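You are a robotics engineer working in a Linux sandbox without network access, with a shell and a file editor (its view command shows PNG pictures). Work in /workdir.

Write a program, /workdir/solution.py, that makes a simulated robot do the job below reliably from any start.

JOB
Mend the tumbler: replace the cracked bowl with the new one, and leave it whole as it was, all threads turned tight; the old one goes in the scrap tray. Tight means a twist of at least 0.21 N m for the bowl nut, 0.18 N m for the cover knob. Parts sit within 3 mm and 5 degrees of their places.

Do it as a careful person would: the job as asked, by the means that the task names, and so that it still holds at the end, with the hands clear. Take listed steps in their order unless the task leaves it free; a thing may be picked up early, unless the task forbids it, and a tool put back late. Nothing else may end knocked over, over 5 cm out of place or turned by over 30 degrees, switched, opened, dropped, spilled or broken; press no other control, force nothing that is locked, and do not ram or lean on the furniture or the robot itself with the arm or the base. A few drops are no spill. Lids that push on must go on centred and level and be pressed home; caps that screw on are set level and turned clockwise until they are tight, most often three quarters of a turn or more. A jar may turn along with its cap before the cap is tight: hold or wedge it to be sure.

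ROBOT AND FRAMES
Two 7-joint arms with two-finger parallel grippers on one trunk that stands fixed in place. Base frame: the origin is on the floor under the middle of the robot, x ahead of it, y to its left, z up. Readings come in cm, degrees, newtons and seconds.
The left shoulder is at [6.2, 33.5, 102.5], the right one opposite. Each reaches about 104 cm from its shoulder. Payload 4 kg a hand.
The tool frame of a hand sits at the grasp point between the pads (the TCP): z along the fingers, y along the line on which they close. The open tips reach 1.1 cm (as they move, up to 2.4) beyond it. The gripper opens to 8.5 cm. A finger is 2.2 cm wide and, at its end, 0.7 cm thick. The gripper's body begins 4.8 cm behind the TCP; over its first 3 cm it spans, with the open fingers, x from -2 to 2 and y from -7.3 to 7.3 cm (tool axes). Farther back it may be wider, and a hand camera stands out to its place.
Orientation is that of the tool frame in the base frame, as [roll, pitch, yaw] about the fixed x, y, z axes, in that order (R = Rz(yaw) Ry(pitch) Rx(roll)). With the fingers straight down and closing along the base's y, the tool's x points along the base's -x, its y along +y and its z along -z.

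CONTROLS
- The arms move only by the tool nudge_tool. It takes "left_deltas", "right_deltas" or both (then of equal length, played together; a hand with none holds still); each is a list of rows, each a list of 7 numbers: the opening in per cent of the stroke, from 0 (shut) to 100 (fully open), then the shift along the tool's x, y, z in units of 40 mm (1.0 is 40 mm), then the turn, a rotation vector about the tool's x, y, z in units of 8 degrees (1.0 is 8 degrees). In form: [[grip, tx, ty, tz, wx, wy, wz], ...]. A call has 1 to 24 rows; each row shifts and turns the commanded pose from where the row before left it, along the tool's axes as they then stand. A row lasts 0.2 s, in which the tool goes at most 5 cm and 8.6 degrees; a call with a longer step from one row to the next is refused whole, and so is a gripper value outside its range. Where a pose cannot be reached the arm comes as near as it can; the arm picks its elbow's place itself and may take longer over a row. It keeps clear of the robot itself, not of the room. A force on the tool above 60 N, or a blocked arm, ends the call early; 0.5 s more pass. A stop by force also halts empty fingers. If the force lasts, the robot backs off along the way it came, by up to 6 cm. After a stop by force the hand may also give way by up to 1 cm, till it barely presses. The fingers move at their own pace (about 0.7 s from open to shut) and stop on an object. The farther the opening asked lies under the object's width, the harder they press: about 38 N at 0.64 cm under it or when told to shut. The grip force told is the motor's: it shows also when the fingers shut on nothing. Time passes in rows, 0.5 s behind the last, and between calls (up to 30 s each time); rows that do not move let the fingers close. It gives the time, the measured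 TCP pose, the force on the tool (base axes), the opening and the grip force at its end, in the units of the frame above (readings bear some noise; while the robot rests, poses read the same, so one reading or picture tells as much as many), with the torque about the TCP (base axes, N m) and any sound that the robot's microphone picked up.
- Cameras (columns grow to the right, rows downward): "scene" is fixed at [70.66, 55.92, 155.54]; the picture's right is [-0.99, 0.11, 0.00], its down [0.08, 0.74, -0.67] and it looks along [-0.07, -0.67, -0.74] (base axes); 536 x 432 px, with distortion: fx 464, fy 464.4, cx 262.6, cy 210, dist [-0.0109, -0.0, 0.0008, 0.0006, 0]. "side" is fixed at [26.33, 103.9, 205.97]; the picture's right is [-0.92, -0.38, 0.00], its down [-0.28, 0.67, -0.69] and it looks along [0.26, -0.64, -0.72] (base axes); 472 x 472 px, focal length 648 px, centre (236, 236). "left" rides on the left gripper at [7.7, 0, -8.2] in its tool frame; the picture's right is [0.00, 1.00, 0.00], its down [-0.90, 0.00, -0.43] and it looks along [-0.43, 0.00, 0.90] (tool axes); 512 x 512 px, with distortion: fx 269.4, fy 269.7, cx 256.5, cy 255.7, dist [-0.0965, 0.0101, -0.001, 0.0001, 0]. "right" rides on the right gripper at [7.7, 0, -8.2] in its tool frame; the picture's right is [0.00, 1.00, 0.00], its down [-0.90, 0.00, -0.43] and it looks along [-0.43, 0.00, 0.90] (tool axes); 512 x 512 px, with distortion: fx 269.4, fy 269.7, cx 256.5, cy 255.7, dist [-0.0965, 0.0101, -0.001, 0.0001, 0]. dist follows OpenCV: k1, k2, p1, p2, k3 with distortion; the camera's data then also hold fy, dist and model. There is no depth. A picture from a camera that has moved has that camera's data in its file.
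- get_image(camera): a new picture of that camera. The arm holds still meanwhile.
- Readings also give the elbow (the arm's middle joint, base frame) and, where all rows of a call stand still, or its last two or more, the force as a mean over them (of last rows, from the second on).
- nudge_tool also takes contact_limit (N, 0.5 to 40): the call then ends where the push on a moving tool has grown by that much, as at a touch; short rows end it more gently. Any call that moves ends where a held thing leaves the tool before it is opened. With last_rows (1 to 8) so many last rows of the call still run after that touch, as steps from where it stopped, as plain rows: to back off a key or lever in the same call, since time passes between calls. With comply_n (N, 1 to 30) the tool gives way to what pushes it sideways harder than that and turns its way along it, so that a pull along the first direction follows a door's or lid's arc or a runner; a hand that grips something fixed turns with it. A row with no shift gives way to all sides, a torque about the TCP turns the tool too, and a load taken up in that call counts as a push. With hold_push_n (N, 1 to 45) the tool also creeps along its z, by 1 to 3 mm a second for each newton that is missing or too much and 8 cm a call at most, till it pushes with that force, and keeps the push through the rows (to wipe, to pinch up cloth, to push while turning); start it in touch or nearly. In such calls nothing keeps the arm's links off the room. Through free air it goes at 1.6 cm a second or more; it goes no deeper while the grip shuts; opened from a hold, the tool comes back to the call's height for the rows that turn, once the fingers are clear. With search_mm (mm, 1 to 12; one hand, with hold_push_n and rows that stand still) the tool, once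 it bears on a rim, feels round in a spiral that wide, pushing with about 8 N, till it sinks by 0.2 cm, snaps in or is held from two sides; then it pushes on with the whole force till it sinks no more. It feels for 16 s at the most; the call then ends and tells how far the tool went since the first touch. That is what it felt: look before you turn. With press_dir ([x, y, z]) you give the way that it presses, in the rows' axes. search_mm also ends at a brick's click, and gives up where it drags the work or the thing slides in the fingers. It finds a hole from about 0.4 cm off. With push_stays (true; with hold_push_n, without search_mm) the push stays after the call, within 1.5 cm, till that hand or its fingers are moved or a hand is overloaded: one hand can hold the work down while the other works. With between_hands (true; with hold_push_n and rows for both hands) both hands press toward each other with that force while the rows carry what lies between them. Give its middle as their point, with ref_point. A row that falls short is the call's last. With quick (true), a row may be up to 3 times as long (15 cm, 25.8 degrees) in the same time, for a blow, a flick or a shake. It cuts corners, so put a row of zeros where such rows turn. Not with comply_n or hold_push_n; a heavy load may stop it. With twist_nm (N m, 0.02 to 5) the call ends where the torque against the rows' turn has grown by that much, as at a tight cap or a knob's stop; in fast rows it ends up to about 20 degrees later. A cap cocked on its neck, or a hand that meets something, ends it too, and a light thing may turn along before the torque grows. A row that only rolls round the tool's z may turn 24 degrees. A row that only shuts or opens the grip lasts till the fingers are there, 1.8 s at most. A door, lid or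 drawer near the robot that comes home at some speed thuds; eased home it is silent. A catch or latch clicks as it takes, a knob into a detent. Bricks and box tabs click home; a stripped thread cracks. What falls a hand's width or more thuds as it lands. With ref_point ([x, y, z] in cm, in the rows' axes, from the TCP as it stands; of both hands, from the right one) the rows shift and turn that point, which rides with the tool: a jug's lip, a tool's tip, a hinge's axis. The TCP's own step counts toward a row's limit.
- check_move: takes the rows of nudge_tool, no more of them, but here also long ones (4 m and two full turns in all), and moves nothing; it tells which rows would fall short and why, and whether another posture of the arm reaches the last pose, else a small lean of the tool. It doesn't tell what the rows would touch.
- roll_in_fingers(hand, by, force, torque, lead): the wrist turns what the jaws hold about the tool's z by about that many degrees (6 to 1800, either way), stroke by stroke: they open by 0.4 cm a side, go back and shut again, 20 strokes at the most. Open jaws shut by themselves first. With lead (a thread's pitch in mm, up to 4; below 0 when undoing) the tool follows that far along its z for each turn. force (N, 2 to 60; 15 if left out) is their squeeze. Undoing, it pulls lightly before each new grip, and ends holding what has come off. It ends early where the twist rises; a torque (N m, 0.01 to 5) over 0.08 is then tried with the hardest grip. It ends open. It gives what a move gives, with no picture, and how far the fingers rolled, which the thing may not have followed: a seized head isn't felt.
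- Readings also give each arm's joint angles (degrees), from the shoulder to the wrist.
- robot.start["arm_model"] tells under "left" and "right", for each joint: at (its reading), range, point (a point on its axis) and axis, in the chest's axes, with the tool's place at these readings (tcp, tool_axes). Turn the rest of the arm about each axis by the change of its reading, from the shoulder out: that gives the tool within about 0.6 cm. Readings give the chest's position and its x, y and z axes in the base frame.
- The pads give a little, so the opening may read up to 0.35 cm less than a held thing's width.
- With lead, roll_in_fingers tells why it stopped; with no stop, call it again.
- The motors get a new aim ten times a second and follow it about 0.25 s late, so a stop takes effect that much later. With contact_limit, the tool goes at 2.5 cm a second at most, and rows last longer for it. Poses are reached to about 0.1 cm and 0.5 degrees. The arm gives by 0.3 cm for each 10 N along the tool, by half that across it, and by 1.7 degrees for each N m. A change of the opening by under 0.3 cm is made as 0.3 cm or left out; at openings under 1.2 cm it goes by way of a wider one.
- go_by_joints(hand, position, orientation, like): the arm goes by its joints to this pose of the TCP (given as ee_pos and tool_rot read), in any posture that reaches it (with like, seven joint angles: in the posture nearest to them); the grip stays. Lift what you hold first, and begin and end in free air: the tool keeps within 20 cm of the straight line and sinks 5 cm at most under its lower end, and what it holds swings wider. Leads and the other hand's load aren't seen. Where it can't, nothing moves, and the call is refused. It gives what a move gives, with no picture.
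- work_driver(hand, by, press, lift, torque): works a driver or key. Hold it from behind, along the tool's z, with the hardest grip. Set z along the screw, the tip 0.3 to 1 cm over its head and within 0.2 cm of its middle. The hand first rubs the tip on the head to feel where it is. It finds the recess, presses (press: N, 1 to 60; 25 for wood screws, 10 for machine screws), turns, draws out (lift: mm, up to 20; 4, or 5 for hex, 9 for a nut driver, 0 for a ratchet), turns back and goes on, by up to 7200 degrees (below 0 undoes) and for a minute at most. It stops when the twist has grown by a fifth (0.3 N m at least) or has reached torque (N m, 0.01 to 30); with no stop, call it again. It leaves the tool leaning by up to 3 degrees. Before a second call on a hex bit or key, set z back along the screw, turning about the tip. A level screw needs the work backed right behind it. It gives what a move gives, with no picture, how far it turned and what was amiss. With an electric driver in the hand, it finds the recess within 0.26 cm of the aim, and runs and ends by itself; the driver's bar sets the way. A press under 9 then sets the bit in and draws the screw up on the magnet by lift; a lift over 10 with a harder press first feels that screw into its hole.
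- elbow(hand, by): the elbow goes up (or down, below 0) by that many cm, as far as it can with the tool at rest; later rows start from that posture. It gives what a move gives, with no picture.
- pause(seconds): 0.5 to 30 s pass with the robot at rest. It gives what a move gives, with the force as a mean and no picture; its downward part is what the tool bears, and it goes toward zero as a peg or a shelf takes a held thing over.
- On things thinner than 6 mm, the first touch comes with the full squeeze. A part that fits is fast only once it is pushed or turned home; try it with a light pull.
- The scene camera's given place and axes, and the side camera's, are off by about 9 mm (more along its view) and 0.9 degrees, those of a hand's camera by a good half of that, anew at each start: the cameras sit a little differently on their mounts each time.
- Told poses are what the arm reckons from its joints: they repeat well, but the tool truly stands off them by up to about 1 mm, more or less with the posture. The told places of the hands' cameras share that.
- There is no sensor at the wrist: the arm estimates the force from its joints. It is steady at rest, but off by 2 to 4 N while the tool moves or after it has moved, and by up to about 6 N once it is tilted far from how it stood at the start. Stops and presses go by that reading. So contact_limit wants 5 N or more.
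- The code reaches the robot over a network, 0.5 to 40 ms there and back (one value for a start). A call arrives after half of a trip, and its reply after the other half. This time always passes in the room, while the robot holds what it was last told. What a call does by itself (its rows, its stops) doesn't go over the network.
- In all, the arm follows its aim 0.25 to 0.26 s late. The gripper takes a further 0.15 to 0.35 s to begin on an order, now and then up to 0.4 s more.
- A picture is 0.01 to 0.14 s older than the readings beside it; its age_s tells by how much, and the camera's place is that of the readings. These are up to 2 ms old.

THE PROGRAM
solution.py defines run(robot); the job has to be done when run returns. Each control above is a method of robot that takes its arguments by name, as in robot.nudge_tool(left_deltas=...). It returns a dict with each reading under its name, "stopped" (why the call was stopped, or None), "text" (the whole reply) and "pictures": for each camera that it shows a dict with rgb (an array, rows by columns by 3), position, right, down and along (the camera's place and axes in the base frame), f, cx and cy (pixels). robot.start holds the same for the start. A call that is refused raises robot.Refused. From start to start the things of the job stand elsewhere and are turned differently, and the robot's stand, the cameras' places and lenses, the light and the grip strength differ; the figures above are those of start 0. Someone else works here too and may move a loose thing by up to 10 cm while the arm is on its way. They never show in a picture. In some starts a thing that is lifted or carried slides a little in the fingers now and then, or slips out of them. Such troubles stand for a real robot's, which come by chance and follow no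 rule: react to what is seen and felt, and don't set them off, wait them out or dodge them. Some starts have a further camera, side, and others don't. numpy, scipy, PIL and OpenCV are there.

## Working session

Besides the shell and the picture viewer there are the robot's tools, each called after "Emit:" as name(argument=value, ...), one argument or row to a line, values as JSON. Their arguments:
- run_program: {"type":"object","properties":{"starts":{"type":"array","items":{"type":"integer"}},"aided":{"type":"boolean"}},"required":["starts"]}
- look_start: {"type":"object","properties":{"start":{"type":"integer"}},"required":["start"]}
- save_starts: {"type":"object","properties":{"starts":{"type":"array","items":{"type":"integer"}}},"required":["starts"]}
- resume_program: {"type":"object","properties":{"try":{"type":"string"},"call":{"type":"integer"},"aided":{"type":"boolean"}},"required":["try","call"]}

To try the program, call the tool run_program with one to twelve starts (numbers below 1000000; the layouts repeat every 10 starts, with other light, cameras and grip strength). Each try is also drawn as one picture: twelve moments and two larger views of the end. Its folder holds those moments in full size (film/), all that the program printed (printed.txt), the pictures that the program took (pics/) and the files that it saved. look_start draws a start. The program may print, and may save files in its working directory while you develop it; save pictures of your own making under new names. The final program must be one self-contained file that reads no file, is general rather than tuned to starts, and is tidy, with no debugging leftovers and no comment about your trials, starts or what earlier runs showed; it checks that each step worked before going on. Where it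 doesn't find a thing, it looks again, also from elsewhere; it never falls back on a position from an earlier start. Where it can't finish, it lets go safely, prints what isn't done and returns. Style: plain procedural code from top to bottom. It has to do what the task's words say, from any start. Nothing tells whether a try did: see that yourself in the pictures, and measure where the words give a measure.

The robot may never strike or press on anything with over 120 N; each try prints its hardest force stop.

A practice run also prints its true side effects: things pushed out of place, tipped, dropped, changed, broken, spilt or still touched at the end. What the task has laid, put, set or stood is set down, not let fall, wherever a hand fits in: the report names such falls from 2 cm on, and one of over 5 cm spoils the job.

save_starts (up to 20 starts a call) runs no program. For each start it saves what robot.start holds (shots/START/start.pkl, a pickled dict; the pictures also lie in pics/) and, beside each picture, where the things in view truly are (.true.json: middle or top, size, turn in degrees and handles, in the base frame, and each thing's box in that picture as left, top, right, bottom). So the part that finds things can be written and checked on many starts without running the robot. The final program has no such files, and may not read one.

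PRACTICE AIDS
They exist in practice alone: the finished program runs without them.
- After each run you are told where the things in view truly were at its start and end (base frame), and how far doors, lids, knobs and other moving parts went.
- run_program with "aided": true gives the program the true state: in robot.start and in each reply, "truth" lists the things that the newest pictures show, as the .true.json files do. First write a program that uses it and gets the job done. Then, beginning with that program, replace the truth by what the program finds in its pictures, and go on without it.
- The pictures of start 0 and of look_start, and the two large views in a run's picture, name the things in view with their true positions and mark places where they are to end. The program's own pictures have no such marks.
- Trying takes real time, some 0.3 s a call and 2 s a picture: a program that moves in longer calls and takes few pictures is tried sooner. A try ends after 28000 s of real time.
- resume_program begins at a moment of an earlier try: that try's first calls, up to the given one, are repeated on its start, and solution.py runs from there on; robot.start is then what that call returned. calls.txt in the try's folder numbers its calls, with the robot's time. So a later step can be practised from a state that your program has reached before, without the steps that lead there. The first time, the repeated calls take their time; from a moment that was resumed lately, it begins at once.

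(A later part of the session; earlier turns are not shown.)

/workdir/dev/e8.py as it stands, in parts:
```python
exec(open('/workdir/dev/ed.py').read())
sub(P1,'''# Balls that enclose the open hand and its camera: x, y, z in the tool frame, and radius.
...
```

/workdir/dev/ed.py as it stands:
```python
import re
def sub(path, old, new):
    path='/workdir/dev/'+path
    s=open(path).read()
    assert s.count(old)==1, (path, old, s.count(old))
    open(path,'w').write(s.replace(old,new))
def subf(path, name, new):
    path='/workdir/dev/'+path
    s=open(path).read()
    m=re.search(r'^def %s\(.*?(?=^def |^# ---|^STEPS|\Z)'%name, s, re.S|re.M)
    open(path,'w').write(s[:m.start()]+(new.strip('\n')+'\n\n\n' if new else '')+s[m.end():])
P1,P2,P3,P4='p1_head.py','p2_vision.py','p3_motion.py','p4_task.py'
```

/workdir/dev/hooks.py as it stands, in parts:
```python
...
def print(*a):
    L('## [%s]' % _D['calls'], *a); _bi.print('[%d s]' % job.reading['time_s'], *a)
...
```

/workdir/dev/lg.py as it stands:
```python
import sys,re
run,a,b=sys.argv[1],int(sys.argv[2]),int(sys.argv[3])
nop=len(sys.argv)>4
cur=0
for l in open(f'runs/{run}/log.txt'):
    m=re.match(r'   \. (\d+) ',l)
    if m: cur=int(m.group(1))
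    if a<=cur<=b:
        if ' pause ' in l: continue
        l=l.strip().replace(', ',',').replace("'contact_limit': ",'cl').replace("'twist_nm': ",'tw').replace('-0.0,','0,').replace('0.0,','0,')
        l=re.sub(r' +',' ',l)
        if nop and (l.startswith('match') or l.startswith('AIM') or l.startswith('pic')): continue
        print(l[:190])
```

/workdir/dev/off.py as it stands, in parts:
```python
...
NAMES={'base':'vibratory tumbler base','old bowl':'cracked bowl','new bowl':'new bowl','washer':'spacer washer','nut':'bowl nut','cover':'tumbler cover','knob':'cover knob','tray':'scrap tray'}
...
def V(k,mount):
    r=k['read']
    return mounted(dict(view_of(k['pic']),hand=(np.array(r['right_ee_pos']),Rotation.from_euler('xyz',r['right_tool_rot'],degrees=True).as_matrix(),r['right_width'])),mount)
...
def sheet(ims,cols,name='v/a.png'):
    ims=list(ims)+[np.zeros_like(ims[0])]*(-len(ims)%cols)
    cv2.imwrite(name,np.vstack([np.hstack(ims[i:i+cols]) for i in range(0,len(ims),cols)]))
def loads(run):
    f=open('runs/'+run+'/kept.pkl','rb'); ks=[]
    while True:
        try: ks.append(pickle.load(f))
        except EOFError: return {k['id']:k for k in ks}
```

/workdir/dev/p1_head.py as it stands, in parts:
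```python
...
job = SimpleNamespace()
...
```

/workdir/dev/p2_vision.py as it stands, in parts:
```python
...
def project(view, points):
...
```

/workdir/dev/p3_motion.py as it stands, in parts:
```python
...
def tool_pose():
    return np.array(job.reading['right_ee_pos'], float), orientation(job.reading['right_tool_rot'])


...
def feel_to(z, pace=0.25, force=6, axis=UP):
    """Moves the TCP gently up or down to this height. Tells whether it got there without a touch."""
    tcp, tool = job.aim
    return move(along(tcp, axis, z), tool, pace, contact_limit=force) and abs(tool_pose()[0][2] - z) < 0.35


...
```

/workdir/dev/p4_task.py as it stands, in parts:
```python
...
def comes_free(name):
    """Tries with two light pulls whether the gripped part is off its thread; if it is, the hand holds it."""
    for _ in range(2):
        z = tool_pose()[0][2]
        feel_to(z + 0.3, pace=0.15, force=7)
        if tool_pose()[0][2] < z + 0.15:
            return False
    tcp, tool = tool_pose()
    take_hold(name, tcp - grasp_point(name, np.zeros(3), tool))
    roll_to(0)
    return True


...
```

Emit:
run_program(
  starts=[30,31,34,35],
  aided=true,
)

```text
start 30: the program ran to its end; ended at 1673 s after 732 calls; force stops 0; side effects: none; picture: runs/017_start30/film.png
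truly, at the start (base frame, cm): vibratory tumbler base middle [68.4, -13.7, 84.3], turned -85.0 degrees; new bowl middle [63.5, -35.2, 78.4], turned -175.0 degrees; tumbler cover middle [68.4, -13.7, 91.7], turned -85.0 degrees; cover knob middle [68.4, -13.7, 94.4], turned -85.0 degrees; cracked bowl middle [68.4, -13.7, 87.0], turned -85.0 degrees; scrap tray top [63.1, 14.1, 74.4], turned -96.0 degrees; scrap tray middle [63.1, 14.1, 75.3], turned -96.0 degrees
truly, at the end (base frame, cm): vibratory tumbler base middle [68.4, -13.6, 84.3], turned -85.0 degrees; new bowl middle [63.5, -35.2, 78.4], turned -175.0 degrees; spacer washer middle [66.3, -26.2, 74.4], turned -89.0 degrees; tumbler cover middle [70.9, -52.1, 76.7], turned -177.0 degrees; bowl nut middle [51.9, -25.0, 74.7], turned 3.0 degrees; cover knob middle [59.0, -50.0, 75.8], turned -81.0 degrees; cracked bowl middle [68.5, -13.7, 87.0], turned -83.0 degrees; scrap tray top [63.1, 14.1, 74.4], turned -96.0 degrees; tumbler parts board middle [66.6, -44.8, 74.4], turned -87.0 degrees
[167 s] Setback: the knob slipped out of the fingers.
[203 s] Setback: the fingers met something above the knob.
[381 s] Setback: the cover slipped out of the fingers.
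[571 s] Setback: the nut slipped out of the fingers.
[642 s] Setback: the washer slipped out of the fingers.
[799 s] Setback: the washer is nowhere to be seen.
[941 s] Setback: the washer is nowhere to be seen.
[1089 s] Setback: the arm fell short of its aim.
[1214 s] Setback: the arm fell short of its aim.
[1365 s] Setback: the washer is nowhere to be seen.
[1525 s] Setback: the washer is nowhere to be seen.
[1666 s] Setback: the washer is nowhere to be seen.
[1666 s] Not done: take off the washer; take off the cracked bowl; put the cracked bowl in the tray; put on the new bowl; put on the washer; screw the nut tight; put on the cover; screw the knob tight; check that the cracked bowl is still in the tray.

start 31: the program ran to its end; ended at 1375 s after 507 calls; force stops 0; side effects: vibe old bowl was dropped, not set down; picture: runs/017_start31/film.png
truly, at the start (base frame, cm): vibratory tumbler base middle [70.2, -12.1, 84.3], turned -34.0 degrees; new bowl middle [58.8, -52.4, 78.4], turned 60.0 degrees; tumbler cover middle [70.2, -12.1, 91.7], turned -34.0 degrees; cover knob middle [70.2, -12.1, 94.4], turned -34.0 degrees; cracked bowl middle [70.2, -12.1, 87.0], turned -34.0 degrees; scrap tray top [70.6, 15.6, 74.4], turned -86.0 degrees
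truly, at the end (base frame, cm): vibratory tumbler base middle [70.2, -12.1, 84.3], turned -34.0 degrees; new bowl middle [58.8, -52.4, 78.4], turned 60.0 degrees; spacer washer middle [51.9, -4.1, 74.4], turned -6.0 degrees; tumbler cover middle [64.0, -35.2, 76.7], turned -55.0 degrees; bowl nut middle [73.9, -49.0, 75.6], turned -23.0 degrees; cover knob middle [76.0, -34.1, 75.8], turned 151.0 degrees; cracked bowl middle [69.9, -2.3, 81.2], turned -23.0 degrees; scrap tray top [70.6, 15.6, 74.4], turned -86.0 degrees; tumbler parts board middle [68.2, -42.8, 74.4], turned -88.0 degrees
[216 s] Setback: the knob slipped out of the fingers.
[277 s] Setback: the cover slipped out of the fingers.
[447 s] Setback: the nut slipped out of the fingers.
[510 s] Setback: the washer slipped out of the fingers.
[546 s] Setback: the fingers met something above the washer.
[644 s] Setback: the old bowl slipped out of the fingers.
[753 s] Setback: the old bowl is nowhere to be seen.
[866 s] Setback: the old bowl is nowhere to be seen.
[911 s] Setback: the arm fell short of its aim.
[1022 s] Setback: the old bowl is nowhere to be seen.
[1136 s] Setback: the old bowl is nowhere to be seen.
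[1248 s] Setback: the old bowl is nowhere to be seen.
[1363 s] Setback: the old bowl is nowhere to be seen.
[1363 s] Not done: take off the cracked bowl; put the cracked bowl in the tray; put on the new bowl; put on the washer; screw the nut tight; put on the cover; screw the knob tight; check that the cracked bowl is still in the tray.

start 34: the program ran to its end; ended at 1311 s after 645 calls; force stops 0; side effects: none; picture: runs/017_start34/film.png
truly, at the start (base frame, cm): vibratory tumbler base middle [62.0, -6.5, 84.3], turned -57.0 degrees; new bowl middle [58.9, -31.7, 78.4], turned -91.0 degrees; tumbler cover middle [62.0, -6.5, 91.7], turned -57.0 degrees; cover knob middle [62.0, -6.5, 94.4], turned -57.0 degrees; cracked bowl middle [62.0, -6.5, 87.0], turned -57.0 degrees; scrap tray top [63.6, 16.8, 74.4], turned -98.0 degrees
truly, at the end (base frame, cm): vibratory tumbler base middle [62.0, -6.5, 84.3], turned -56.0 degrees; new bowl middle [62.1, -6.5, 87.0], turned -69.0 degrees; spacer washer middle [61.0, -10.8, 85.4], turned -9.0 degrees; tumbler cover middle [76.9, -29.1, 76.7], turned -74.0 degrees; bowl nut middle [68.1, -45.1, 75.6], turned -144.0 degrees; cover knob middle [58.0, -48.0, 75.8], turned 107.0 degrees; cracked bowl middle [63.8, 17.3, 77.9], turned -39.0 degrees; scrap tray top [63.6, 16.8, 74.4], turned -98.0 degrees; tumbler parts board middle [69.7, -38.4, 74.4], turned -89.0 degrees
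[203 s] Setback: the knob slipped out of the fingers.
[286 s] Setback: the cover slipped out of the fingers.
[449 s] Setback: the nut slipped out of the fingers.
[537 s] Setback: the washer slipped out of the fingers.
[570 s] Setback: the washer slipped out of the fingers.
[643 s] Setback: the old bowl slipped out of the fingers.
[733 s] Setback: the new bowl slipped out of the fingers.
[843 s] Setback: the washer slipped out of the fingers.
[906 s] Setback: the washer is nowhere to be seen.
[968 s] Setback: the washer is nowhere to be seen.
[1034 s] Setback: the washer is nowhere to be seen.
[1102 s] Setback: the washer is nowhere to be seen.
[1163 s] Setback: the fingers met something above the washer.
[1238 s] Setback: the washer is nowhere to be seen.
[1305 s] Setback: the washer is nowhere to be seen.
[1305 s] Not done: put on the washer; screw the nut tight; put on the cover; screw the knob tight; check that the cracked bowl is still in the tray.

start 35: the program ran to its end; ended at 1011 s after 502 calls; force stops 0; side effects: none; picture: runs/017_start35/film.png
truly, at the start (base frame, cm): vibratory tumbler base middle [68.0, -18.4, 84.3], turned -88.0 degrees; new bowl middle [65.5, -57.7, 78.4], turned 103.0 degrees; tumbler cover middle [68.0, -18.4, 91.7], turned -88.0 degrees; cover knob middle [68.0, -18.4, 94.4], turned -88.0 degrees; cracked bowl middle [68.0, -18.4, 87.0], turned -88.0 degrees; scrap tray top [75.5, 11.7, 74.4], turned -86.0 degrees
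truly, at the end (base frame, cm): vibratory tumbler base middle [68.0, -18.4, 84.3], turned -88.0 degrees; new bowl middle [65.5, -57.7, 78.4], turned 103.0 degrees; spacer washer middle [68.8, -27.6, 75.5], turned 36.0 degrees; tumbler cover middle [71.1, -40.0, 76.7], turned -107.0 degrees; bowl nut middle [55.0, 4.0, 74.7], turned 113.0 degrees; cover knob middle [55.1, -5.0, 74.9], turned -42.0 degrees; cracked bowl middle [68.0, -18.3, 87.0], turned -88.0 degrees; scrap tray top [75.5, 11.7, 74.4], turned -86.0 degrees; tumbler parts board middle [73.5, -47.2, 74.4], turned -91.0 degrees
[246 s] Setback: the knob does not come off its thread.
[319 s] Setback: the cover slipped out of the fingers.
[482 s] Setback: the nut slipped out of the fingers.
[517 s] Setback: the fingers met something above the nut.
[556 s] Setback: the fingers met something above the nut.
[600 s] Setback: the fingers met something above the nut.
[638 s] Setback: the fingers met something above the nut.
[717 s] Setback: the arm fell short of its aim.
[720 s] Setback: the arm fell short of its aim.
[723 s] Setback: the arm fell short of its aim.
[727 s] Setback: the arm fell short of its aim.
[731 s] Setback: the arm fell short of its aim.
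[813 s] Setback: the washer slipped out of the fingers.
[843 s] Setback: the fingers met something above the washer.
[872 s] Setback: the fingers met something above the washer.
[901 s] Setback: the arm fell short of its aim.
[925 s] Setback: the arm fell short of its aim.
[951 s] Setback: the fingers met something above the washer.
[982 s] Setback: the arm fell short of its aim.
[1008 s] Setback: the arm fell short of its aim.
[1008 s] Not done: take off the washer; take off the cracked bowl; put the cracked bowl in the tray; put on the new bowl; put on the washer; screw the nut tight; put on the cover; screw the knob tight; check that the cracked bowl is still in the tray.
```

```bash
cd /workdir; for s in 30 31 34 35; do echo == $s; grep -E "^DROP|^##" runs/017_start$s/log.txt | cut -c1-140 | head -24; done
```

```text
== 30
DROP knob at [  2.9 -16.5  21.7] r 16.7 w 1.73 -> [([9.3, -10.9, 1.0], 180)]
## [68] Setback: the knob slipped out of the fingers.
## [91] Setback: the fingers met something above the knob.
DROP cover at [ 0.6 -8.2 21.7] r 8.2 w 1.63 -> [([0.3, -5.7, 17.8], 37)]
## [178] Setback: the cover slipped out of the fingers.
DROP nut at [-11.4 -52.3   8.1] r 53.5 w 1.73 -> [([-11.0, -52.3, 0.8], 0)]
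## [256] Setback: the nut slipped out of the fingers.
DROP washer at [ -2.2 -10.6  21.7] r 10.9 w 1.73 -> [([-2.1, -12.5, 0.5], 0)]
## [295] Setback: the washer slipped out of the fingers.
## [365] Setback: the washer is nowhere to be seen.
## [423] Setback: the washer is nowhere to be seen.
## [487] Setback: the arm fell short of its aim.
## [543] Setback: the arm fell short of its aim.
## [605] Setback: the washer is nowhere to be seen.
## [673] Setback: the washer is nowhere to be seen.
## [731] Setback: the washer is nowhere to be seen.
## [731] Not done: take off the washer; take off the cracked bowl; put the cracked bowl in the tray; put on the new bowl; put on the washer;
== 31
DROP knob at [  1.3 -13.9  21.7] r 14.0 w 1.73 -> [([-3.3, -30.5, 1.8], 0)]
## [88] Setback: the knob slipped out of the fingers.
DROP cover at [-0.  -0.  17.8] r 0.2 w 1.67 -> [([-0.2, -0.1, 17.7], 0)]
## [129] Setback: the cover slipped out of the fingers.
DROP nut at [  1.7 -16.6  21.7] r 16.7 w 1.67 -> [([1.6, -17.2, 1.6], 0)]
## [202] Setback: the nut slipped out of the fingers.
DROP washer at [-9.3 -6.3 21.7] r 11.2 w 1.63 -> [([-9.2, -6.0, 0.4], 0)]
## [241] Setback: the washer slipped out of the fingers.
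## [262] Setback: the fingers met something above the washer.
DROP old bowl at [ 0.1  2.8 22.8] r 2.7 w 1.73 -> [([-0.4, 9.7, 7.2], 73)]
## [311] Setback: the old bowl slipped out of the fingers.
## [342] Setback: the old bowl is nowhere to be seen.
## [371] Setback: the old bowl is nowhere to be seen.
## [389] Setback: the arm fell short of its aim.
## [419] Setback: the old bowl is nowhere to be seen.
## [448] Setback: the old bowl is nowhere to be seen.
## [477] Setback: the old bowl is nowhere to be seen.
## [506] Setback: the old bowl is nowhere to be seen.
## [506] Not done: take off the cracked bowl; put the cracked bowl in the tray; put on the new bowl; put on the washer; screw the nut tight;
== 34
DROP knob at [  7.4 -15.1  21.7] r 16.8 w 1.68 -> [([7.4, -15.2, 0.8], 0)]
## [87] Setback: the knob slipped out of the fingers.
DROP cover at [  9.9 -38.5   5.7] r 39.7 w 1.68 -> [([9.9, -38.4, 2.6], 0)]
## [131] Setback: the cover slipped out of the fingers.
DROP nut at [-0.  -0.  21.7] r 0.0 w 1.68 -> [([-0.1, 0.0, 17.1], 0)]
## [206] Setback: the nut slipped out of the fingers.
DROP washer at [ -3.1 -53.5   0.8] r 53.6 w 1.64 -> [([-3.1, -53.5, 0.3], 0)]
## [251] Setback: the washer slipped out of the fingers.
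## [271] Setback: the washer slipped out of the fingers.
DROP old bowl at [ 0.   0.  16.3] r 0.6 w 1.72 -> [([0.0, -0.1, 12.9], 0)]
## [311] Setback: the old bowl slipped out of the fingers.
DROP new bowl at [ 0.   0.  22.8] r 0.7 w 1.72 -> [([0.0, -0.1, 12.9], 0)]
## [363] Setback: the new bowl slipped out of the fingers.
DROP washer at [ 0.  -0.  21.7] r 0.0 w 1.76 -> [([-1.1, -4.3, 11.3], 90)]
## [428] Setback: the washer slipped out of the fingers.
## [460] Setback: the washer is nowhere to be seen.
## [488] Setback: the washer is nowhere to be seen.
## [519] Setback: the washer is nowhere to be seen.
## [552] Setback: the washer is nowhere to be seen.
## [578] Setback: the fingers met something above the washer.
## [612] Setback: the washer is nowhere to be seen.
## [644] Setback: the washer is nowhere to be seen.
## [644] Not done: put on the washer; screw the nut tight; put on the cover; screw the knob tight; check that the cracked bowl is still in t
== 35
## [100] Setback: the knob does not come off its thread.
DROP cover at [ 0.   0.  21.7] r 0.2 w 1.64 -> [([-0.0, -0.0, 17.6], 0)]
## [143] Setback: the cover slipped out of the fingers.
DROP nut at [ -1.4 -11.1  21.7] r 11.2 w 1.64 -> [([-1.4, -12.2, 0.6], 180)]
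## [215] Setback: the nut slipped out of the fingers.
## [235] Setback: the fingers met something above the nut.
## [255] Setback: the fingers met something above the nut.
## [278] Setback: the fingers met something above the nut.
## [298] Setback: the fingers met something above the nut.
## [330] Setback: the arm fell short of its aim.
## [334] Setback: the arm fell short of its aim.
## [338] Setback: the arm fell short of its aim.
## [342] Setback: the arm fell short of its aim.
## [346] Setback: the arm fell short of its aim.
DROP washer at [ -1.8 -13.9  21.7] r 14.1 w 1.72 -> [([0.8, -9.2, 1.4], 90)]
## [389] Setback: the washer slipped out of the fingers.
## [405] Setback: the fingers met something above the washer.
## [421] Setback: the fingers met something above the washer.
## [438] Setback: the arm fell short of its aim.
## [454] Setback: the arm fell short of its aim.
## [468] Setback: the fingers met something above the washer.
## [485] Setback: the arm fell short of its aim.
## [501] Setback: the arm fell short of its aim.
## [501] Not done: take off the washer; take off the cracked bowl; put the cracked bowl in the tray; put on the new bowl; put on the washer;
```

```bash
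cd /workdir && python3 dev/lg.py 017_start35 26 122 x | grep -v " g45 " | cut -c1-150 | head -75
```

```text
. 26 n x1 g55 [0.01,-0.08,0.11,-0.1,0.1,-0.34] t48 p[68.0,-18.36,98.21] r[-179.9,0.1,14.0] F[-0.7,-0.4,0.4] T0.03 w4.72
. 27 n x5 g55 [0,0,2.15,0,0,0.0] {cl7} t50 p[68.0,-18.37,96.12] r[-179.9,0.1,13.9] F[0.4,0.6,0.7] T0.02 w4.72
. 30 n x1 g20 [0,0,0,0,0,0.0] t55 p[68.06,-18.36,96.09] r[-179.8,0,-136.4] F[-1.6,0.7,0.7] T0.08 w3.0
. 31 n x13 g20 [0,0,-0.06,0,0,-300.0] t61 p[68.08,-18.41,96.18] r[-179.8,0.3,163.9] F[1.7,-2.2,1.8] T0.03 w3.0
. 34 n x1 g20 [0,0,0,0,0,0.0] t68 p[68.06,-18.36,96.12] r[-179.9,0,-136.2] F[-1.6,-0.4,-0.9] T0.05 w2.93
. 35 n x13 g20 [0,0,-0.06,0,0,-300.0] t74 p[68.08,-18.42,96.2] r[-179.7,0.1,164.0] F[1.3,1.8,4.5] T-0.09 w2.93
. 38 n x1 g20 [0,0,0,0,0,0.0] t82 p[68.07,-18.35,96.12] r[-179.7,-0.1,-136.2] F[-0.2,0.5,-0.8] T0.17 w3.0
. 39 n x13 g20 [0,0,-0.06,0,0,-300.0] t87 p[68.1,-18.41,96.23] r[-179.9,0.1,163.7] F[2.7,-1.2,1.6] T-0.13 w3.0
. 42 n x1 g20 [0,0,0,0,0,0.0] t95 p[68.04,-18.39,96.13] r[179.9,0.1,-136.3] F[-0.7,0.8,0.6] T-0.05 w2.95
. 43 n x13 g20 [0,0,-0.06,0,0,-300.0] t100 p[68.06,-18.4,96.2] r[180,0.1,164.3] F[0.7,-0.4,1.8] T0.13 w2.95
. 46 n x1 g20 [0,0,0,0,0,0.0] t108 p[68.07,-18.35,96.12] r[-179.9,0,-136.0] F[0.1,-0.1,-0.4] T-0.06 w2.93
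. 47 n x13 g20 [0,0,-0.06,0,0,-300.0] t114 p[68.1,-18.41,96.19] r[-179.8,0.1,164.1] F[2.2,0,3.5] T0.02 w2.93
. 51 n x1 g20 [0,0,0,0,0,0.0] t122 p[67.97,-18.48,96.42] r[179.7,0.1,-136.3] F[-1.8,0.1,0.9] T-0.01 w3.0
. 52 n x13 g20 [0,0,-0.06,0,0,-300.0] t128 p[67.96,-18.39,96.52] r[179.7,0,164.0] F[-0.7,2.6,1.5] T0.18 w3.0
. 55 n x1 g20 [0,0,0,0,0,0.0] t136 p[68.03,-18.42,96.49] r[179.9,0.1,-136.3] F[-2.5,1.1,-0.9] T-0.06 w2.95
. 56 n x13 g20 [0,0,-0.06,0,0,-300.0] t142 p[68.03,-18.41,96.58] r[179.7,0.1,164.1] F[0.7,0.9,3.0] T0.02 w2.95
. 57 n x3 g20 [0,0,-0.31,0,0,0.0] {cl7} t143 p[68.03,-18.41,96.58] r[179.7,0.1,163.9] F[0.6,1.1,-2.7] T0.08 w2.95
. 61 n x1 g20 [0,0,0,0,0,0.0] t152 p[68.0,-18.44,96.45] r[-180,0.1,-136.3] F[-0.9,-0.2,2.3] T0.05 w2.95
. 62 n x13 g20 [0,0,-0.06,0,0,-300.0] t157 p[67.99,-18.44,96.46] r[179.9,-0.1,164.0] F[-0.4,1.9,2.3] T-0.01 w2.95
. 63 n x1 g20 [0,0,-0.13,0,0,0.0] {cl7} t158 p[67.98,-18.44,96.5] r[179.9,-0.1,163.6] F[-0.1,1.2,-0.7] T-0.02 w2.95
. 67 n x1 g20 [0,0,0,0,0,0.0] t167 p[68.0,-18.46,96.41] r[179.9,0.1,-136.2] F[0.5,1.0,-0.8] T-0.19 w3.0
. 68 n x13 g20 [0,0,-0.06,0,0,-300.0] t172 p[67.99,-18.42,96.43] r[179.7,-0.3,163.8] F[0.1,1.0,-0.8] T0.15 w3.0
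. 69 n x1 g20 [0,0,-0.06,0,0,0.0] {cl7} t173 p[67.99,-18.42,96.43] r[179.8,-0.2,163.7] F[0.1,0.4,-1.1] T0.15 w3.0
. 73 n x1 g20 [0,0,0,0,0,0.0] t181 p[68.03,-18.42,96.35] r[179.8,0.1,-136.4] F[-1.3,-0.1,0.6] T-0.05 w2.95
. 74 n x13 g20 [0,0,-0.06,0,0,-300.0] t187 p[68.02,-18.43,96.38] r[179.9,0,163.9] F[0.5,2.1,-0.6] T0.11 w2.95
. 75 n x1 g20 [0,0,-0.01,0,0,0.0] {cl7} t187 p[68.02,-18.42,96.37] r[179.9,0.1,163.8] F[0.6,1.9,-0.7] T0.09 w2.95
. 79 n x1 g20 [0,0,0,0,0,0.0] t196 p[68.03,-18.45,96.35] r[179.8,0.1,-136.2] F[-1.5,0.5,-0.2] T0.03 w2.95
. 80 n x13 g20 [0,0,-0.06,0,0,-300.0] t201 p[68.04,-18.42,96.37] r[-179.9,-0.1,164.1] F[-0.3,0.7,1.4] T-0.1 w2.95
. 81 n x1 g20 [0,0,0,0,0,0.0] {cl7} t202 p[68.04,-18.43,96.37] r[180,-0.1,164.0] F[-0.8,0.5,1.3] T-0.05 w2.95
. 86 n x1 g20 [0,0,0,0,0,0.0] t211 p[68.05,-18.35,96.52] r[179.9,-0.4,-136.3] F[0.1,-0.3,1.0] T-0.11 w3.0
. 87 n x13 g20 [0,0,-0.06,0,0,-300.0] t216 p[68.07,-18.39,96.55] r[180,0,163.9] F[1.2,-1.6,-0.3] T0.04 w3.0
. 88 n x2 g20 [0,0,-0.18,0,0,0.0] {cl7} t217 p[68.06,-18.37,96.63] r[180,0,164.2] F[1.2,-1.6,-0.5] T-0.02 w3.0
. 92 n x1 g20 [0,0,0,0,0,0.0] t226 p[68.07,-18.36,96.48] r[179.8,-0.1,-136.2] F[-0.1,0.5,0.9] T-0.02 w3.0
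. 93 n x13 g20 [0,0,-0.06,0,0,-300.0] t231 p[68.04,-18.39,96.53] r[-179.8,0,164.1] F[-0.7,0.5,0.8] T-0.04 w3.0
. 94 n x2 g20 [0,0,-0.16,0,0,0.0] {cl7} t232 p[68.03,-18.38,96.67] r[-179.9,-0.1,163.9] F[-0.5,0.6,0.2] T-0.07 w3.0
. 98 n x1 g20 [0,0,0,0,0,0.0] t241 p[68.02,-18.36,96.4] r[179.9,-0.2,-136.5] F[-0.8,-0.9,0.8] T0.04 w2.93
. 99 n x13 g20 [0,0,-0.06,0,0,-300.0] t246 p[68.04,-18.37,96.41] r[-179.9,0,163.9] F[0.3,-0.1,-0.1] T-0.07 w2.93
. 100 n x1 g20 [0,0,-0.04,0,0,0.0] {cl7} t247 p[68.04,-18.37,96.41] r[-179.9,0.1,163.7] F[0.1,0.1,-0.2] T-0.06 w2.93
## [100] Setback: the knob does not come off its thread.
. 101 n x1 g55 [0,0,0,0,0,0.0] t248 p[68.01,-18.32,96.52] r[-179.9,0.1,163.8] F[0.1,0.6,-0.4] T-0.04 w4.72
. 102 n x4 g55 [0,0,-1.57,0,0,0.0] {cl12} t249 p[68.03,-18.27,98.07] r[-179.9,0.1,163.8] F[-0.9,0,-0.2] T-0.02 w4.72
. 103 n x7 g55 [0,0,0,0,0,150.0] t252 p[68.07,-18.32,98.09] r[180,-0.1,13.7] F[-0.1,0.8,0.4] T-0.1 w4.72
. 104 n x7 g55 [-6.96,7.52,-14.75,-2.4,19.9,13.6] t254 p[60.03,-27.0,111.75] r[180,-19.7,-0.1] F[-0.5,0.9,-0.3] T-0.11 w4.72
. 105 go_by_joints t258 p[41.99,-23.03,124.07] r[-179.7,-39.8,-0.3] F[-0.2,-0.1,0.7] T-0.06 w4.72
. 107 go_by_joints t260 p[59.98,-26.99,111.99] r[180,-20,-0.1] F[-0.9,0.2,0.5] T-0.09 w4.72
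SIGHT new bowl pic 11 [ 65.55 -57.64 75.06 0. -0. 0. ] sup 0.97 err [0.05 0.06 0.16]
TRAY [75.6 11.6 74.479] err [ 0.1 -0.1 0.08]
. 108 n x8 g55 [1.32,-1.64,14.1,9.39,-18.5,-53.27] t263 p[63.32,-24.1,98.35] r[179.9,0,53.8] F[-0.8,1.0,-0.1] T0.05 w4.72
SIGHT cover pic 12 [ 68.01 -18.33 90.02 -0. -0. 0. ] sup 0.81 err [0.01 0.07 0.12]
. 110 n x3 g55 [7.42,0.42,0,0,0,-0.0] t265 p[68.06,-18.35,98.26] r[179.9,0.2,53.7] F[0.1,0.7,0.3] T0.05 w4.72
TRI knob [ 67.986 -18.331 94.045 -0. 0. 0.253] sup 1.00 0.96 err [-0.01 0.07 0.05] axis [ 68.048 -18.379] base [ 68. -18.4 74. 0. ]
. 112 n x5 g55 [0,0,0,0,0,40.0] t266 p[68.1,-18.37,98.28] r[-179.9,0,13.6] F[-1.3,0.2,0.6] T-0.05 w4.72
. 113 n x4 g55 [0,0,1.68,0,0,0.0] {cl7} t268 p[68.04,-18.36,96.55] r[-179.9,0.1,13.7] F[-0.7,0.7,0.5] T0.06 w4.72
. 116 n x1 g20 [0,0,0,0,0,0.0] t273 p[68.05,-18.34,96.63] r[-179.9,0,-136.2] F[-1.5,0.4,-0.7] T-0.14 w3.0
. 117 n x13 g20 [0,0,-0.06,0,0,-300.0] t278 p[68.05,-18.38,96.65] r[-180,0.2,163.9] F[0,1.1,0.1] T-0.08 w3.0
. 118 n x2 g20 [0,0,-0.29,0,0,0.0] {cl7} t279 p[68.09,-18.39,96.91] r[-180,0.2,163.9] F[-0.7,0.4,-0.5] T-0.07 w3.0
. 119 n x2 g20 [0,0,-0.26,0,0,0.0] {cl7} t280 p[68.07,-18.41,97.16] r[-180,0.2,163.9] F[-1.0,0.3,-1.2] T-0.08 w3.0
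. 120 n x7 g20 [0,0,0,0,0,150.0] t283 p[68.04,-18.39,97.14] r[180,-0.1,14.1] F[-0.4,-0.2,-0.8] T0.13 w3.0
. 121 n x3 g20 [0,0,-1.12,0,0,0.0] {cl12} t284 p[68.03,-18.39,98.28] r[180,-0.1,14.0] F[-0.3,-1.0,-1.8] T0.0 w3.0
. 122 n x6 g20 [-6.9,-15.25,0,0,0,-14.86] t286 p[56.23,-6.4,98.31] r[179.8,-0.1,28.9] F[-0.2,-0.3,0.2] T-0.04 w3.0
```

```bash
cd /workdir && python3 - <<'E'
exec(open('/workdir/dev/ed.py').read())
sub(P4,'''    for _ in range(2):
        z = tool_pose()[0][2]
        feel_to(z + 0.3, pace=0.15, force=7)
        if tool_pose()[0][2] < z + 0.15:
            return False
''','''    z = tool_pose()[0][2]
    for rise in (0.1, 0.35):
        feel_to(job.aim[0][2] + 0.3, pace=0.15, force=7)
        if tool_pose()[0][2] < z + rise:
            return False
''')
E
cat >> dev/off.py <<'E'
def crop(k,name,half=2.6,gamma=0.7):
    v=V(k,k['mount']); p=[np.array(x['centre'],float) for x in k['truth'] if x['name']==NAMES[name]]
    if not p: return np.zeros((300,300,3),np.uint8)
    p=p[0]; im=k['pic']['rgb'][...,::-1].astype(float); im=(255*(im/255)**gamma).astype(np.uint8)
    c=project(v,p); s=150/(270*half/np.linalg.norm(v['at']-p))
    o=cv2.warpAffine(im,np.array([[s,0,150-s*c[0]],[0,s,150-s*c[1]]]),(300,300),flags=cv2.INTER_CUBIC)
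    cv2.putText(o,str(k['id']),(3,14),0,0.5,(0,0,255)); return o
E
python3 dev/lg.py 017_start35 216 345 | grep -E "^##|SIGHT|TRI|STOP" | cut -c1-170 | head -40; python3 dev/lg.py 017_start35 390 440 | grep -E "^##|SIGHT|TRI|STOP" | cut -c1-170 | head -20
```

```text
SIGHT new bowl pic 23 [ 65.55 -57.66 75.12 0. 0. 0. ] sup 0.97 err [0.05 0.04 0.22]
SIGHT old bowl pic 24 [ 68.06 -18.33 83.57 -0. -0. 0. ] sup 0.88 err [-0.04 0.07 0.07]
TRI nut [ 68.047 -18.453 88.656 0. 0. 0. ] sup 0.81 0.79 axis [ 68.048 -18.379] base [ 68. -18.4 74. 0. ]
SIGHT nut pic 26 [ 66.61 -30.59 73.48 -0. -0. 0. ] sup 0.95 err [ 0.01 0.01 -0.52] ttilt 180.0
SIGHT nut pic 27 [ 66.63 -30.56 73.47 -0. -0. 0. ] sup 0.96 err [ 0.03 0.04 -0.53] ttilt 180.0
. 232 n x15 g55 [0,0,7.33,0,0,0.0] {cl6} t516 p[66.67,-30.58,82.15] r[-179.9,0.3,-71.9] F[-0.5,0.4,-0.9] T0.0 w4.63 STOP stopped in row 15 (right hand): the force on the 
TRI nut [ 66.613 -30.556 73.749 -0. 0. 0. ] sup 0.96 0.95 err [ 0.01 0.04 -0.25] ttilt 180.0 axis [ 68.048 -18.379] base [ 68. -18.4 74. 0. ]
. 235 n x14 g55 [0,0,5.85,0,0,0.0] {cl7} t517 p[66.61,-30.58,82.17] r[179.9,0.1,-72.2] F[0.9,-1.1,0.0] T0.05 w4.63 STOP stopped in row 3 (right hand): the force on the to
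## [235] Setback: the fingers met something above the nut.
SIGHT new bowl pic 29 [ 65.53 -57.67 75.16 0. -0. 0. ] sup 0.99 err [0.03 0.03 0.26]
SIGHT old bowl pic 30 [ 68.08 -18.34 83.57 -0. -0. 0. ] sup 0.87 err [-0.02 -0.04 0.07]
TRI nut [ 67.988 -18.343 88.574 -0. -0. 0. ] sup 0.87 0.58 err [ 1.39 12.26 14.57] ttilt 180.0 axis [ 68.048 -18.379] base [ 68. -18.4 74. 0. ]
SIGHT nut pic 32 [ 66.67 -30.61 73.41 -0. -0. 0. ] sup 0.94 err [ 0.07 -0.01 -0.59] ttilt 180.0
SIGHT nut pic 33 [ 66.64 -30.63 73.46 -0. -0. 0. ] sup 0.95 err [ 0.04 -0.03 -0.54] ttilt 180.0
. 252 n x15 g55 [0,0,7.33,0,0,0.0] {cl6} t554 p[66.64,-30.64,82.15] r[180,0.3,-102.1] F[-2.2,1.0,0.7] T0.05 w4.63 STOP stopped in row 14 (right hand): the force on the to
TRI nut [ 66.626 -30.618 73.832 0. 0. 0. ] sup 0.95 0.95 err [ 0.03 -0.02 -0.17] ttilt 180.0 axis [ 68.048 -18.379] base [ 68. -18.4 74. 0. ]
. 255 n x13 g55 [0,0,5.52,0,0,0.0] {cl7} t556 p[66.66,-30.61,82.17] r[179.9,0.1,-101.9] F[-1.5,-0.5,0.8] T0.15 w4.63 STOP stopped in row 3 (right hand): the force on the 
## [255] Setback: the fingers met something above the nut.
SIGHT new bowl pic 35 [ 65.5 -57.72 75.06 0. 0. 0. ] sup 0.93 err [ 0. -0.02 0.16]
SIGHT old bowl pic 36 [ 68.06 -18.31 83.58 -0. 0. 0. ] sup 0.92 err [-0.04 -0.01 0.08]
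TRI nut [ 67.976 -18.288 88.686 -0. -0. 0. ] sup 0.85 0.70 axis [ 68.048 -18.379] base [ 68. -18.4 74. 0. ]
SIGHT nut pic 38 [ 66.59 -30.57 73.32 -0. -0. 0. ] sup 0.98 err [-0.01 0.03 -0.68] ttilt 180.0
SIGHT nut pic 39 [ 66.61 -30.6 73.38 -0. -0. 0. ] sup 0.98 err [ 0.01 -0. -0.62] ttilt 180.0
TRI nut [ 66.601 -30.602 73.778 -0. 0. 0. ] sup 0.96 0.86 err [ 0. -0. -0.22] ttilt 180.0 axis [ 68.048 -18.379] base [ 68. -18.4 74. 0. ]
. 278 n x11 g55 [0.01,0.02,4.62,0,0,0.0] {cl7} t600 p[66.81,-31.05,79.43] r[-178.7,0.5,-42.7] F[-1.1,-1.8,-1.4] T0.2 w4.63 STOP stopped in row 6 (right hand): the force o
## [278] Setback: the fingers met something above the nut.
SIGHT new bowl pic 41 [ 65.55 -57.65 75.04 0. -0. 0. ] sup 0.99 err [0.05 0.05 0.14]
SIGHT old bowl pic 42 [ 68.06 -18.3 83.6 -0. -0. 0. ] sup 0.89 err [ 0.06 -0. 0.1 ]
TRI nut [ 68.036 -18.403 88.813 0. -0. 0. ] sup 0.67 0.71 err [ 1.44 12.2 14.81] ttilt 180.0 axis [ 68.048 -18.379] base [ 68. -18.4 74. 0. ]
SIGHT nut pic 44 [ 66.67 -30.62 73.37 -0. 0. 0. ] sup 0.98 err [ 0.07 -0.02 -0.63] ttilt 180.0
SIGHT nut pic 45 [ 66.64 -30.6 73.4 -0. -0. 0. ] sup 0.98 err [ 0.04 -0. -0.6 ] ttilt 180.0
. 295 n x15 g55 [0,0,7.33,0,0,0.0] {cl6} t636 p[66.72,-30.54,82.15] r[-179.9,0.2,-132.1] F[0.4,0.5,1.2] T0.18 w4.63 STOP stopped in row 14 (right hand): the force on the 
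TRI nut [ 66.64 -30.603 73.757 0. 0. 0. ] sup 0.96 0.90 err [ 0.04 -0. -0.24] ttilt 180.0 axis [ 68.048 -18.379] base [ 68. -18.4 74. 0. ]
. 298 n x13 g55 [0,0,5.84,0,0,0.0] {cl7} t638 p[66.67,-30.61,82.1] r[180,0.7,-132.0] F[-1.0,-0.8,2.2] T-0.07 w4.63 STOP stopped in row 3 (right hand): the force on the to
## [298] Setback: the fingers met something above the nut.
SIGHT new bowl pic 47 [ 65.52 -57.6 75.07 0. 0. 0. ] sup 0.97 err [0.02 0.1 0.17]
SIGHT old bowl pic 48 [ 68.04 -18.33 83.53 -0. 0. 0. ] sup 0.89 err [ 0.04 -0.03 0.03]
TRI nut [ 67.974 -18.342 88.573 0. 0. 0. ] sup 0.82 0.79 axis [ 68.048 -18.379] base [ 68. -18.4 74. 0. ]
SIGHT nut pic 50 [ 66.66 -30.61 73.3 -0. -0. 0. ] sup 0.96 err [ 0.06 -0.01 -0.7 ] ttilt 180.0
SIGHT nut pic 51 [ 66.67 -30.55 73.43 -0. -0. 0. ] sup 0.98 err [ 0.07 0.05 -0.57] ttilt 180.0
SIGHT new bowl pic 61 [ 65.58 -57.65 75.1 0. 0. 0. ] sup 0.97 err [0.08 0.05 0.2 ]
SIGHT old bowl pic 62 [ 68.03 -18.33 83.58 -0. -0. 0. ] sup 0.92 err [ 0.03 -0.03 0.08]
TRI washer [ 68.084 -18.318 88.497 0. 0. 0. ] sup 0.85 0.77 axis [ 68.048 -18.379] base [ 68. -18.4 74. 0. ]
SIGHT washer pic 64 [ 68.72 -27.57 74.08 0.9 -1.29 0. ] sup 0.50 err [-0.08 0.03 0.58] ttilt 90.0
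SIGHT washer pic 65 [ 68.78 -27.6 74.08 0.96 -1.25 0. ] sup 0.42 err [-0.02 0. 0.58] ttilt 90.0
. 405 n x24 g55 [2.24,0,10.53,0,0,0.0] {cl7} t843 p[68.97,-27.85,92.5] r[-180,12.3,-52.2] F[-1.4,1.7,2.1] T0.16 w4.72 STOP stopped in row 17 (right hand): the force on th
## [405] Setback: the fingers met something above the washer.
SIGHT new bowl pic 66 [ 65.57 -57.64 75.17 0. 0. 0. ] sup 0.99 err [0.07 0.06 0.27]
SIGHT old bowl pic 67 [ 68.04 -18.36 83.56 -0. -0. 0. ] sup 0.93 err [ 0.04 -0.06 0.06]
TRI washer [ 68.085 -18.393 88.631 0. 0. 0. ] sup 0.73 0.71 axis [ 68.048 -18.379] base [ 68. -18.4 74. 0. ]
SIGHT washer pic 69 [ 68.67 -27.6 74.08 0.98 -1.23 0. ] sup 0.37 err [-0.13 0. 0.58] ttilt 90.0
SIGHT washer pic 70 [ 68.82 -27.58 74.08 0.94 -1.26 0. ] sup 0.45 err [0.02 0.02 0.58] ttilt 90.0
. 421 n x24 g55 [2.24,0,10.53,0,0,0.0] {cl7} t872 p[68.99,-27.82,92.5] r[-179.5,11.8,-53.1] F[-1.2,0.1,0.2] T0.07 w4.72 STOP stopped in row 18 (right hand): the force on 
## [421] Setback: the fingers met something above the washer.
SIGHT new bowl pic 71 [ 65.57 -57.63 75.05 0. -0. 0. ] sup 0.98 err [0.07 0.07 0.15]
SIGHT old bowl pic 72 [ 67.98 -18.35 83.57 -0. -0. 0. ] sup 0.92 err [-0.02 -0.05 0.07]
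TRI washer [ 68.029 -18.327 88.483 0. 0. 0. ] sup 0.73 0.73 axis [ 68.048 -18.379] base [ 68. -18.4 74. 0. ]
SIGHT washer pic 74 [ 68.65 -27.5 74.08 1.01 -1.2 0. ] sup 0.31 err [-0.15 0.1 0.58] ttilt 90.0
SIGHT washer pic 75 [ 68.77 -27.64 74.08 0.94 -1.26 0. ] sup 0.29 err [-0.03 -0.04 0.58] ttilt 90.0
## [438] Setback: the arm fell short of its aim.
```

```bash
cd /workdir && python3 - <<'E'
exec(open('dev/off.py').read())
ks=loads('017_start35')
for i in range(14,60):
    k=ks[i]; t=[x for x in k['truth'] if x['name']=='bowl nut']
    if t and i in (19,20,21,22,27,28,39,40,51,52,53,54,55,56,57,58): print(i,k['tag'][-25:],t[0]['centre'],t[0]['tilt'],t[0]['size'])
ims=[crop(ks[i],'nut') for i in (21,22,27,28,40,51)]+[crop(ks[i],'washer') for i in (64,65,70)]
ims+=[cv2.resize(ks[i]['pic']['rgb'][...,::-1],(300,300)) for i in (27,28,65)]
sheet(ims,4)
E
```

```text
20 et_aside/map_bench/survey [68.0, -18.4, 90.7] 0 [3.0, 3.0, 1.4]
21 on_rod/find_rod/look_down [68.0, -18.4, 90.7] 0 [3.0, 3.0, 1.4]
22 persist/set_aside/on_rod [68.0, -18.4, 90.7] 0 [3.0, 3.0, 1.4]
27 locate/examine/look_down [66.6, -30.6, 74.7] 180 [3.0, 3.0, 1.4]
28 pick_up/locate/examine [66.6, -30.6, 74.7] 180 [3.0, 3.0, 1.4]
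39 locate/examine/look_down [66.6, -30.6, 74.7] 180 [3.0, 3.0, 1.4]
40 pick_up/locate/examine [66.6, -30.6, 74.7] 180 [3.0, 3.0, 1.4]
51 locate/examine/look_down [66.6, -30.6, 74.7] 180 [3.0, 3.0, 1.4]
52 pick_up/locate/examine [66.6, -30.6, 74.7] 180 [3.0, 3.0, 1.4]
53 et_aside/map_bench/survey [60.3, -71.0, 74.7] 180 [3.0, 3.0, 1.4]
56 locate/examine/look_down [60.3, -71.0, 74.7] 180 [3.0, 3.0, 1.4]
57 pick_up/locate/examine [60.3, -71.0, 74.7] 180 [3.0, 3.0, 1.4]
58 et_aside/map_bench/survey [55.0, 4.0, 74.7] 180 [3.0, 3.0, 1.4]
```

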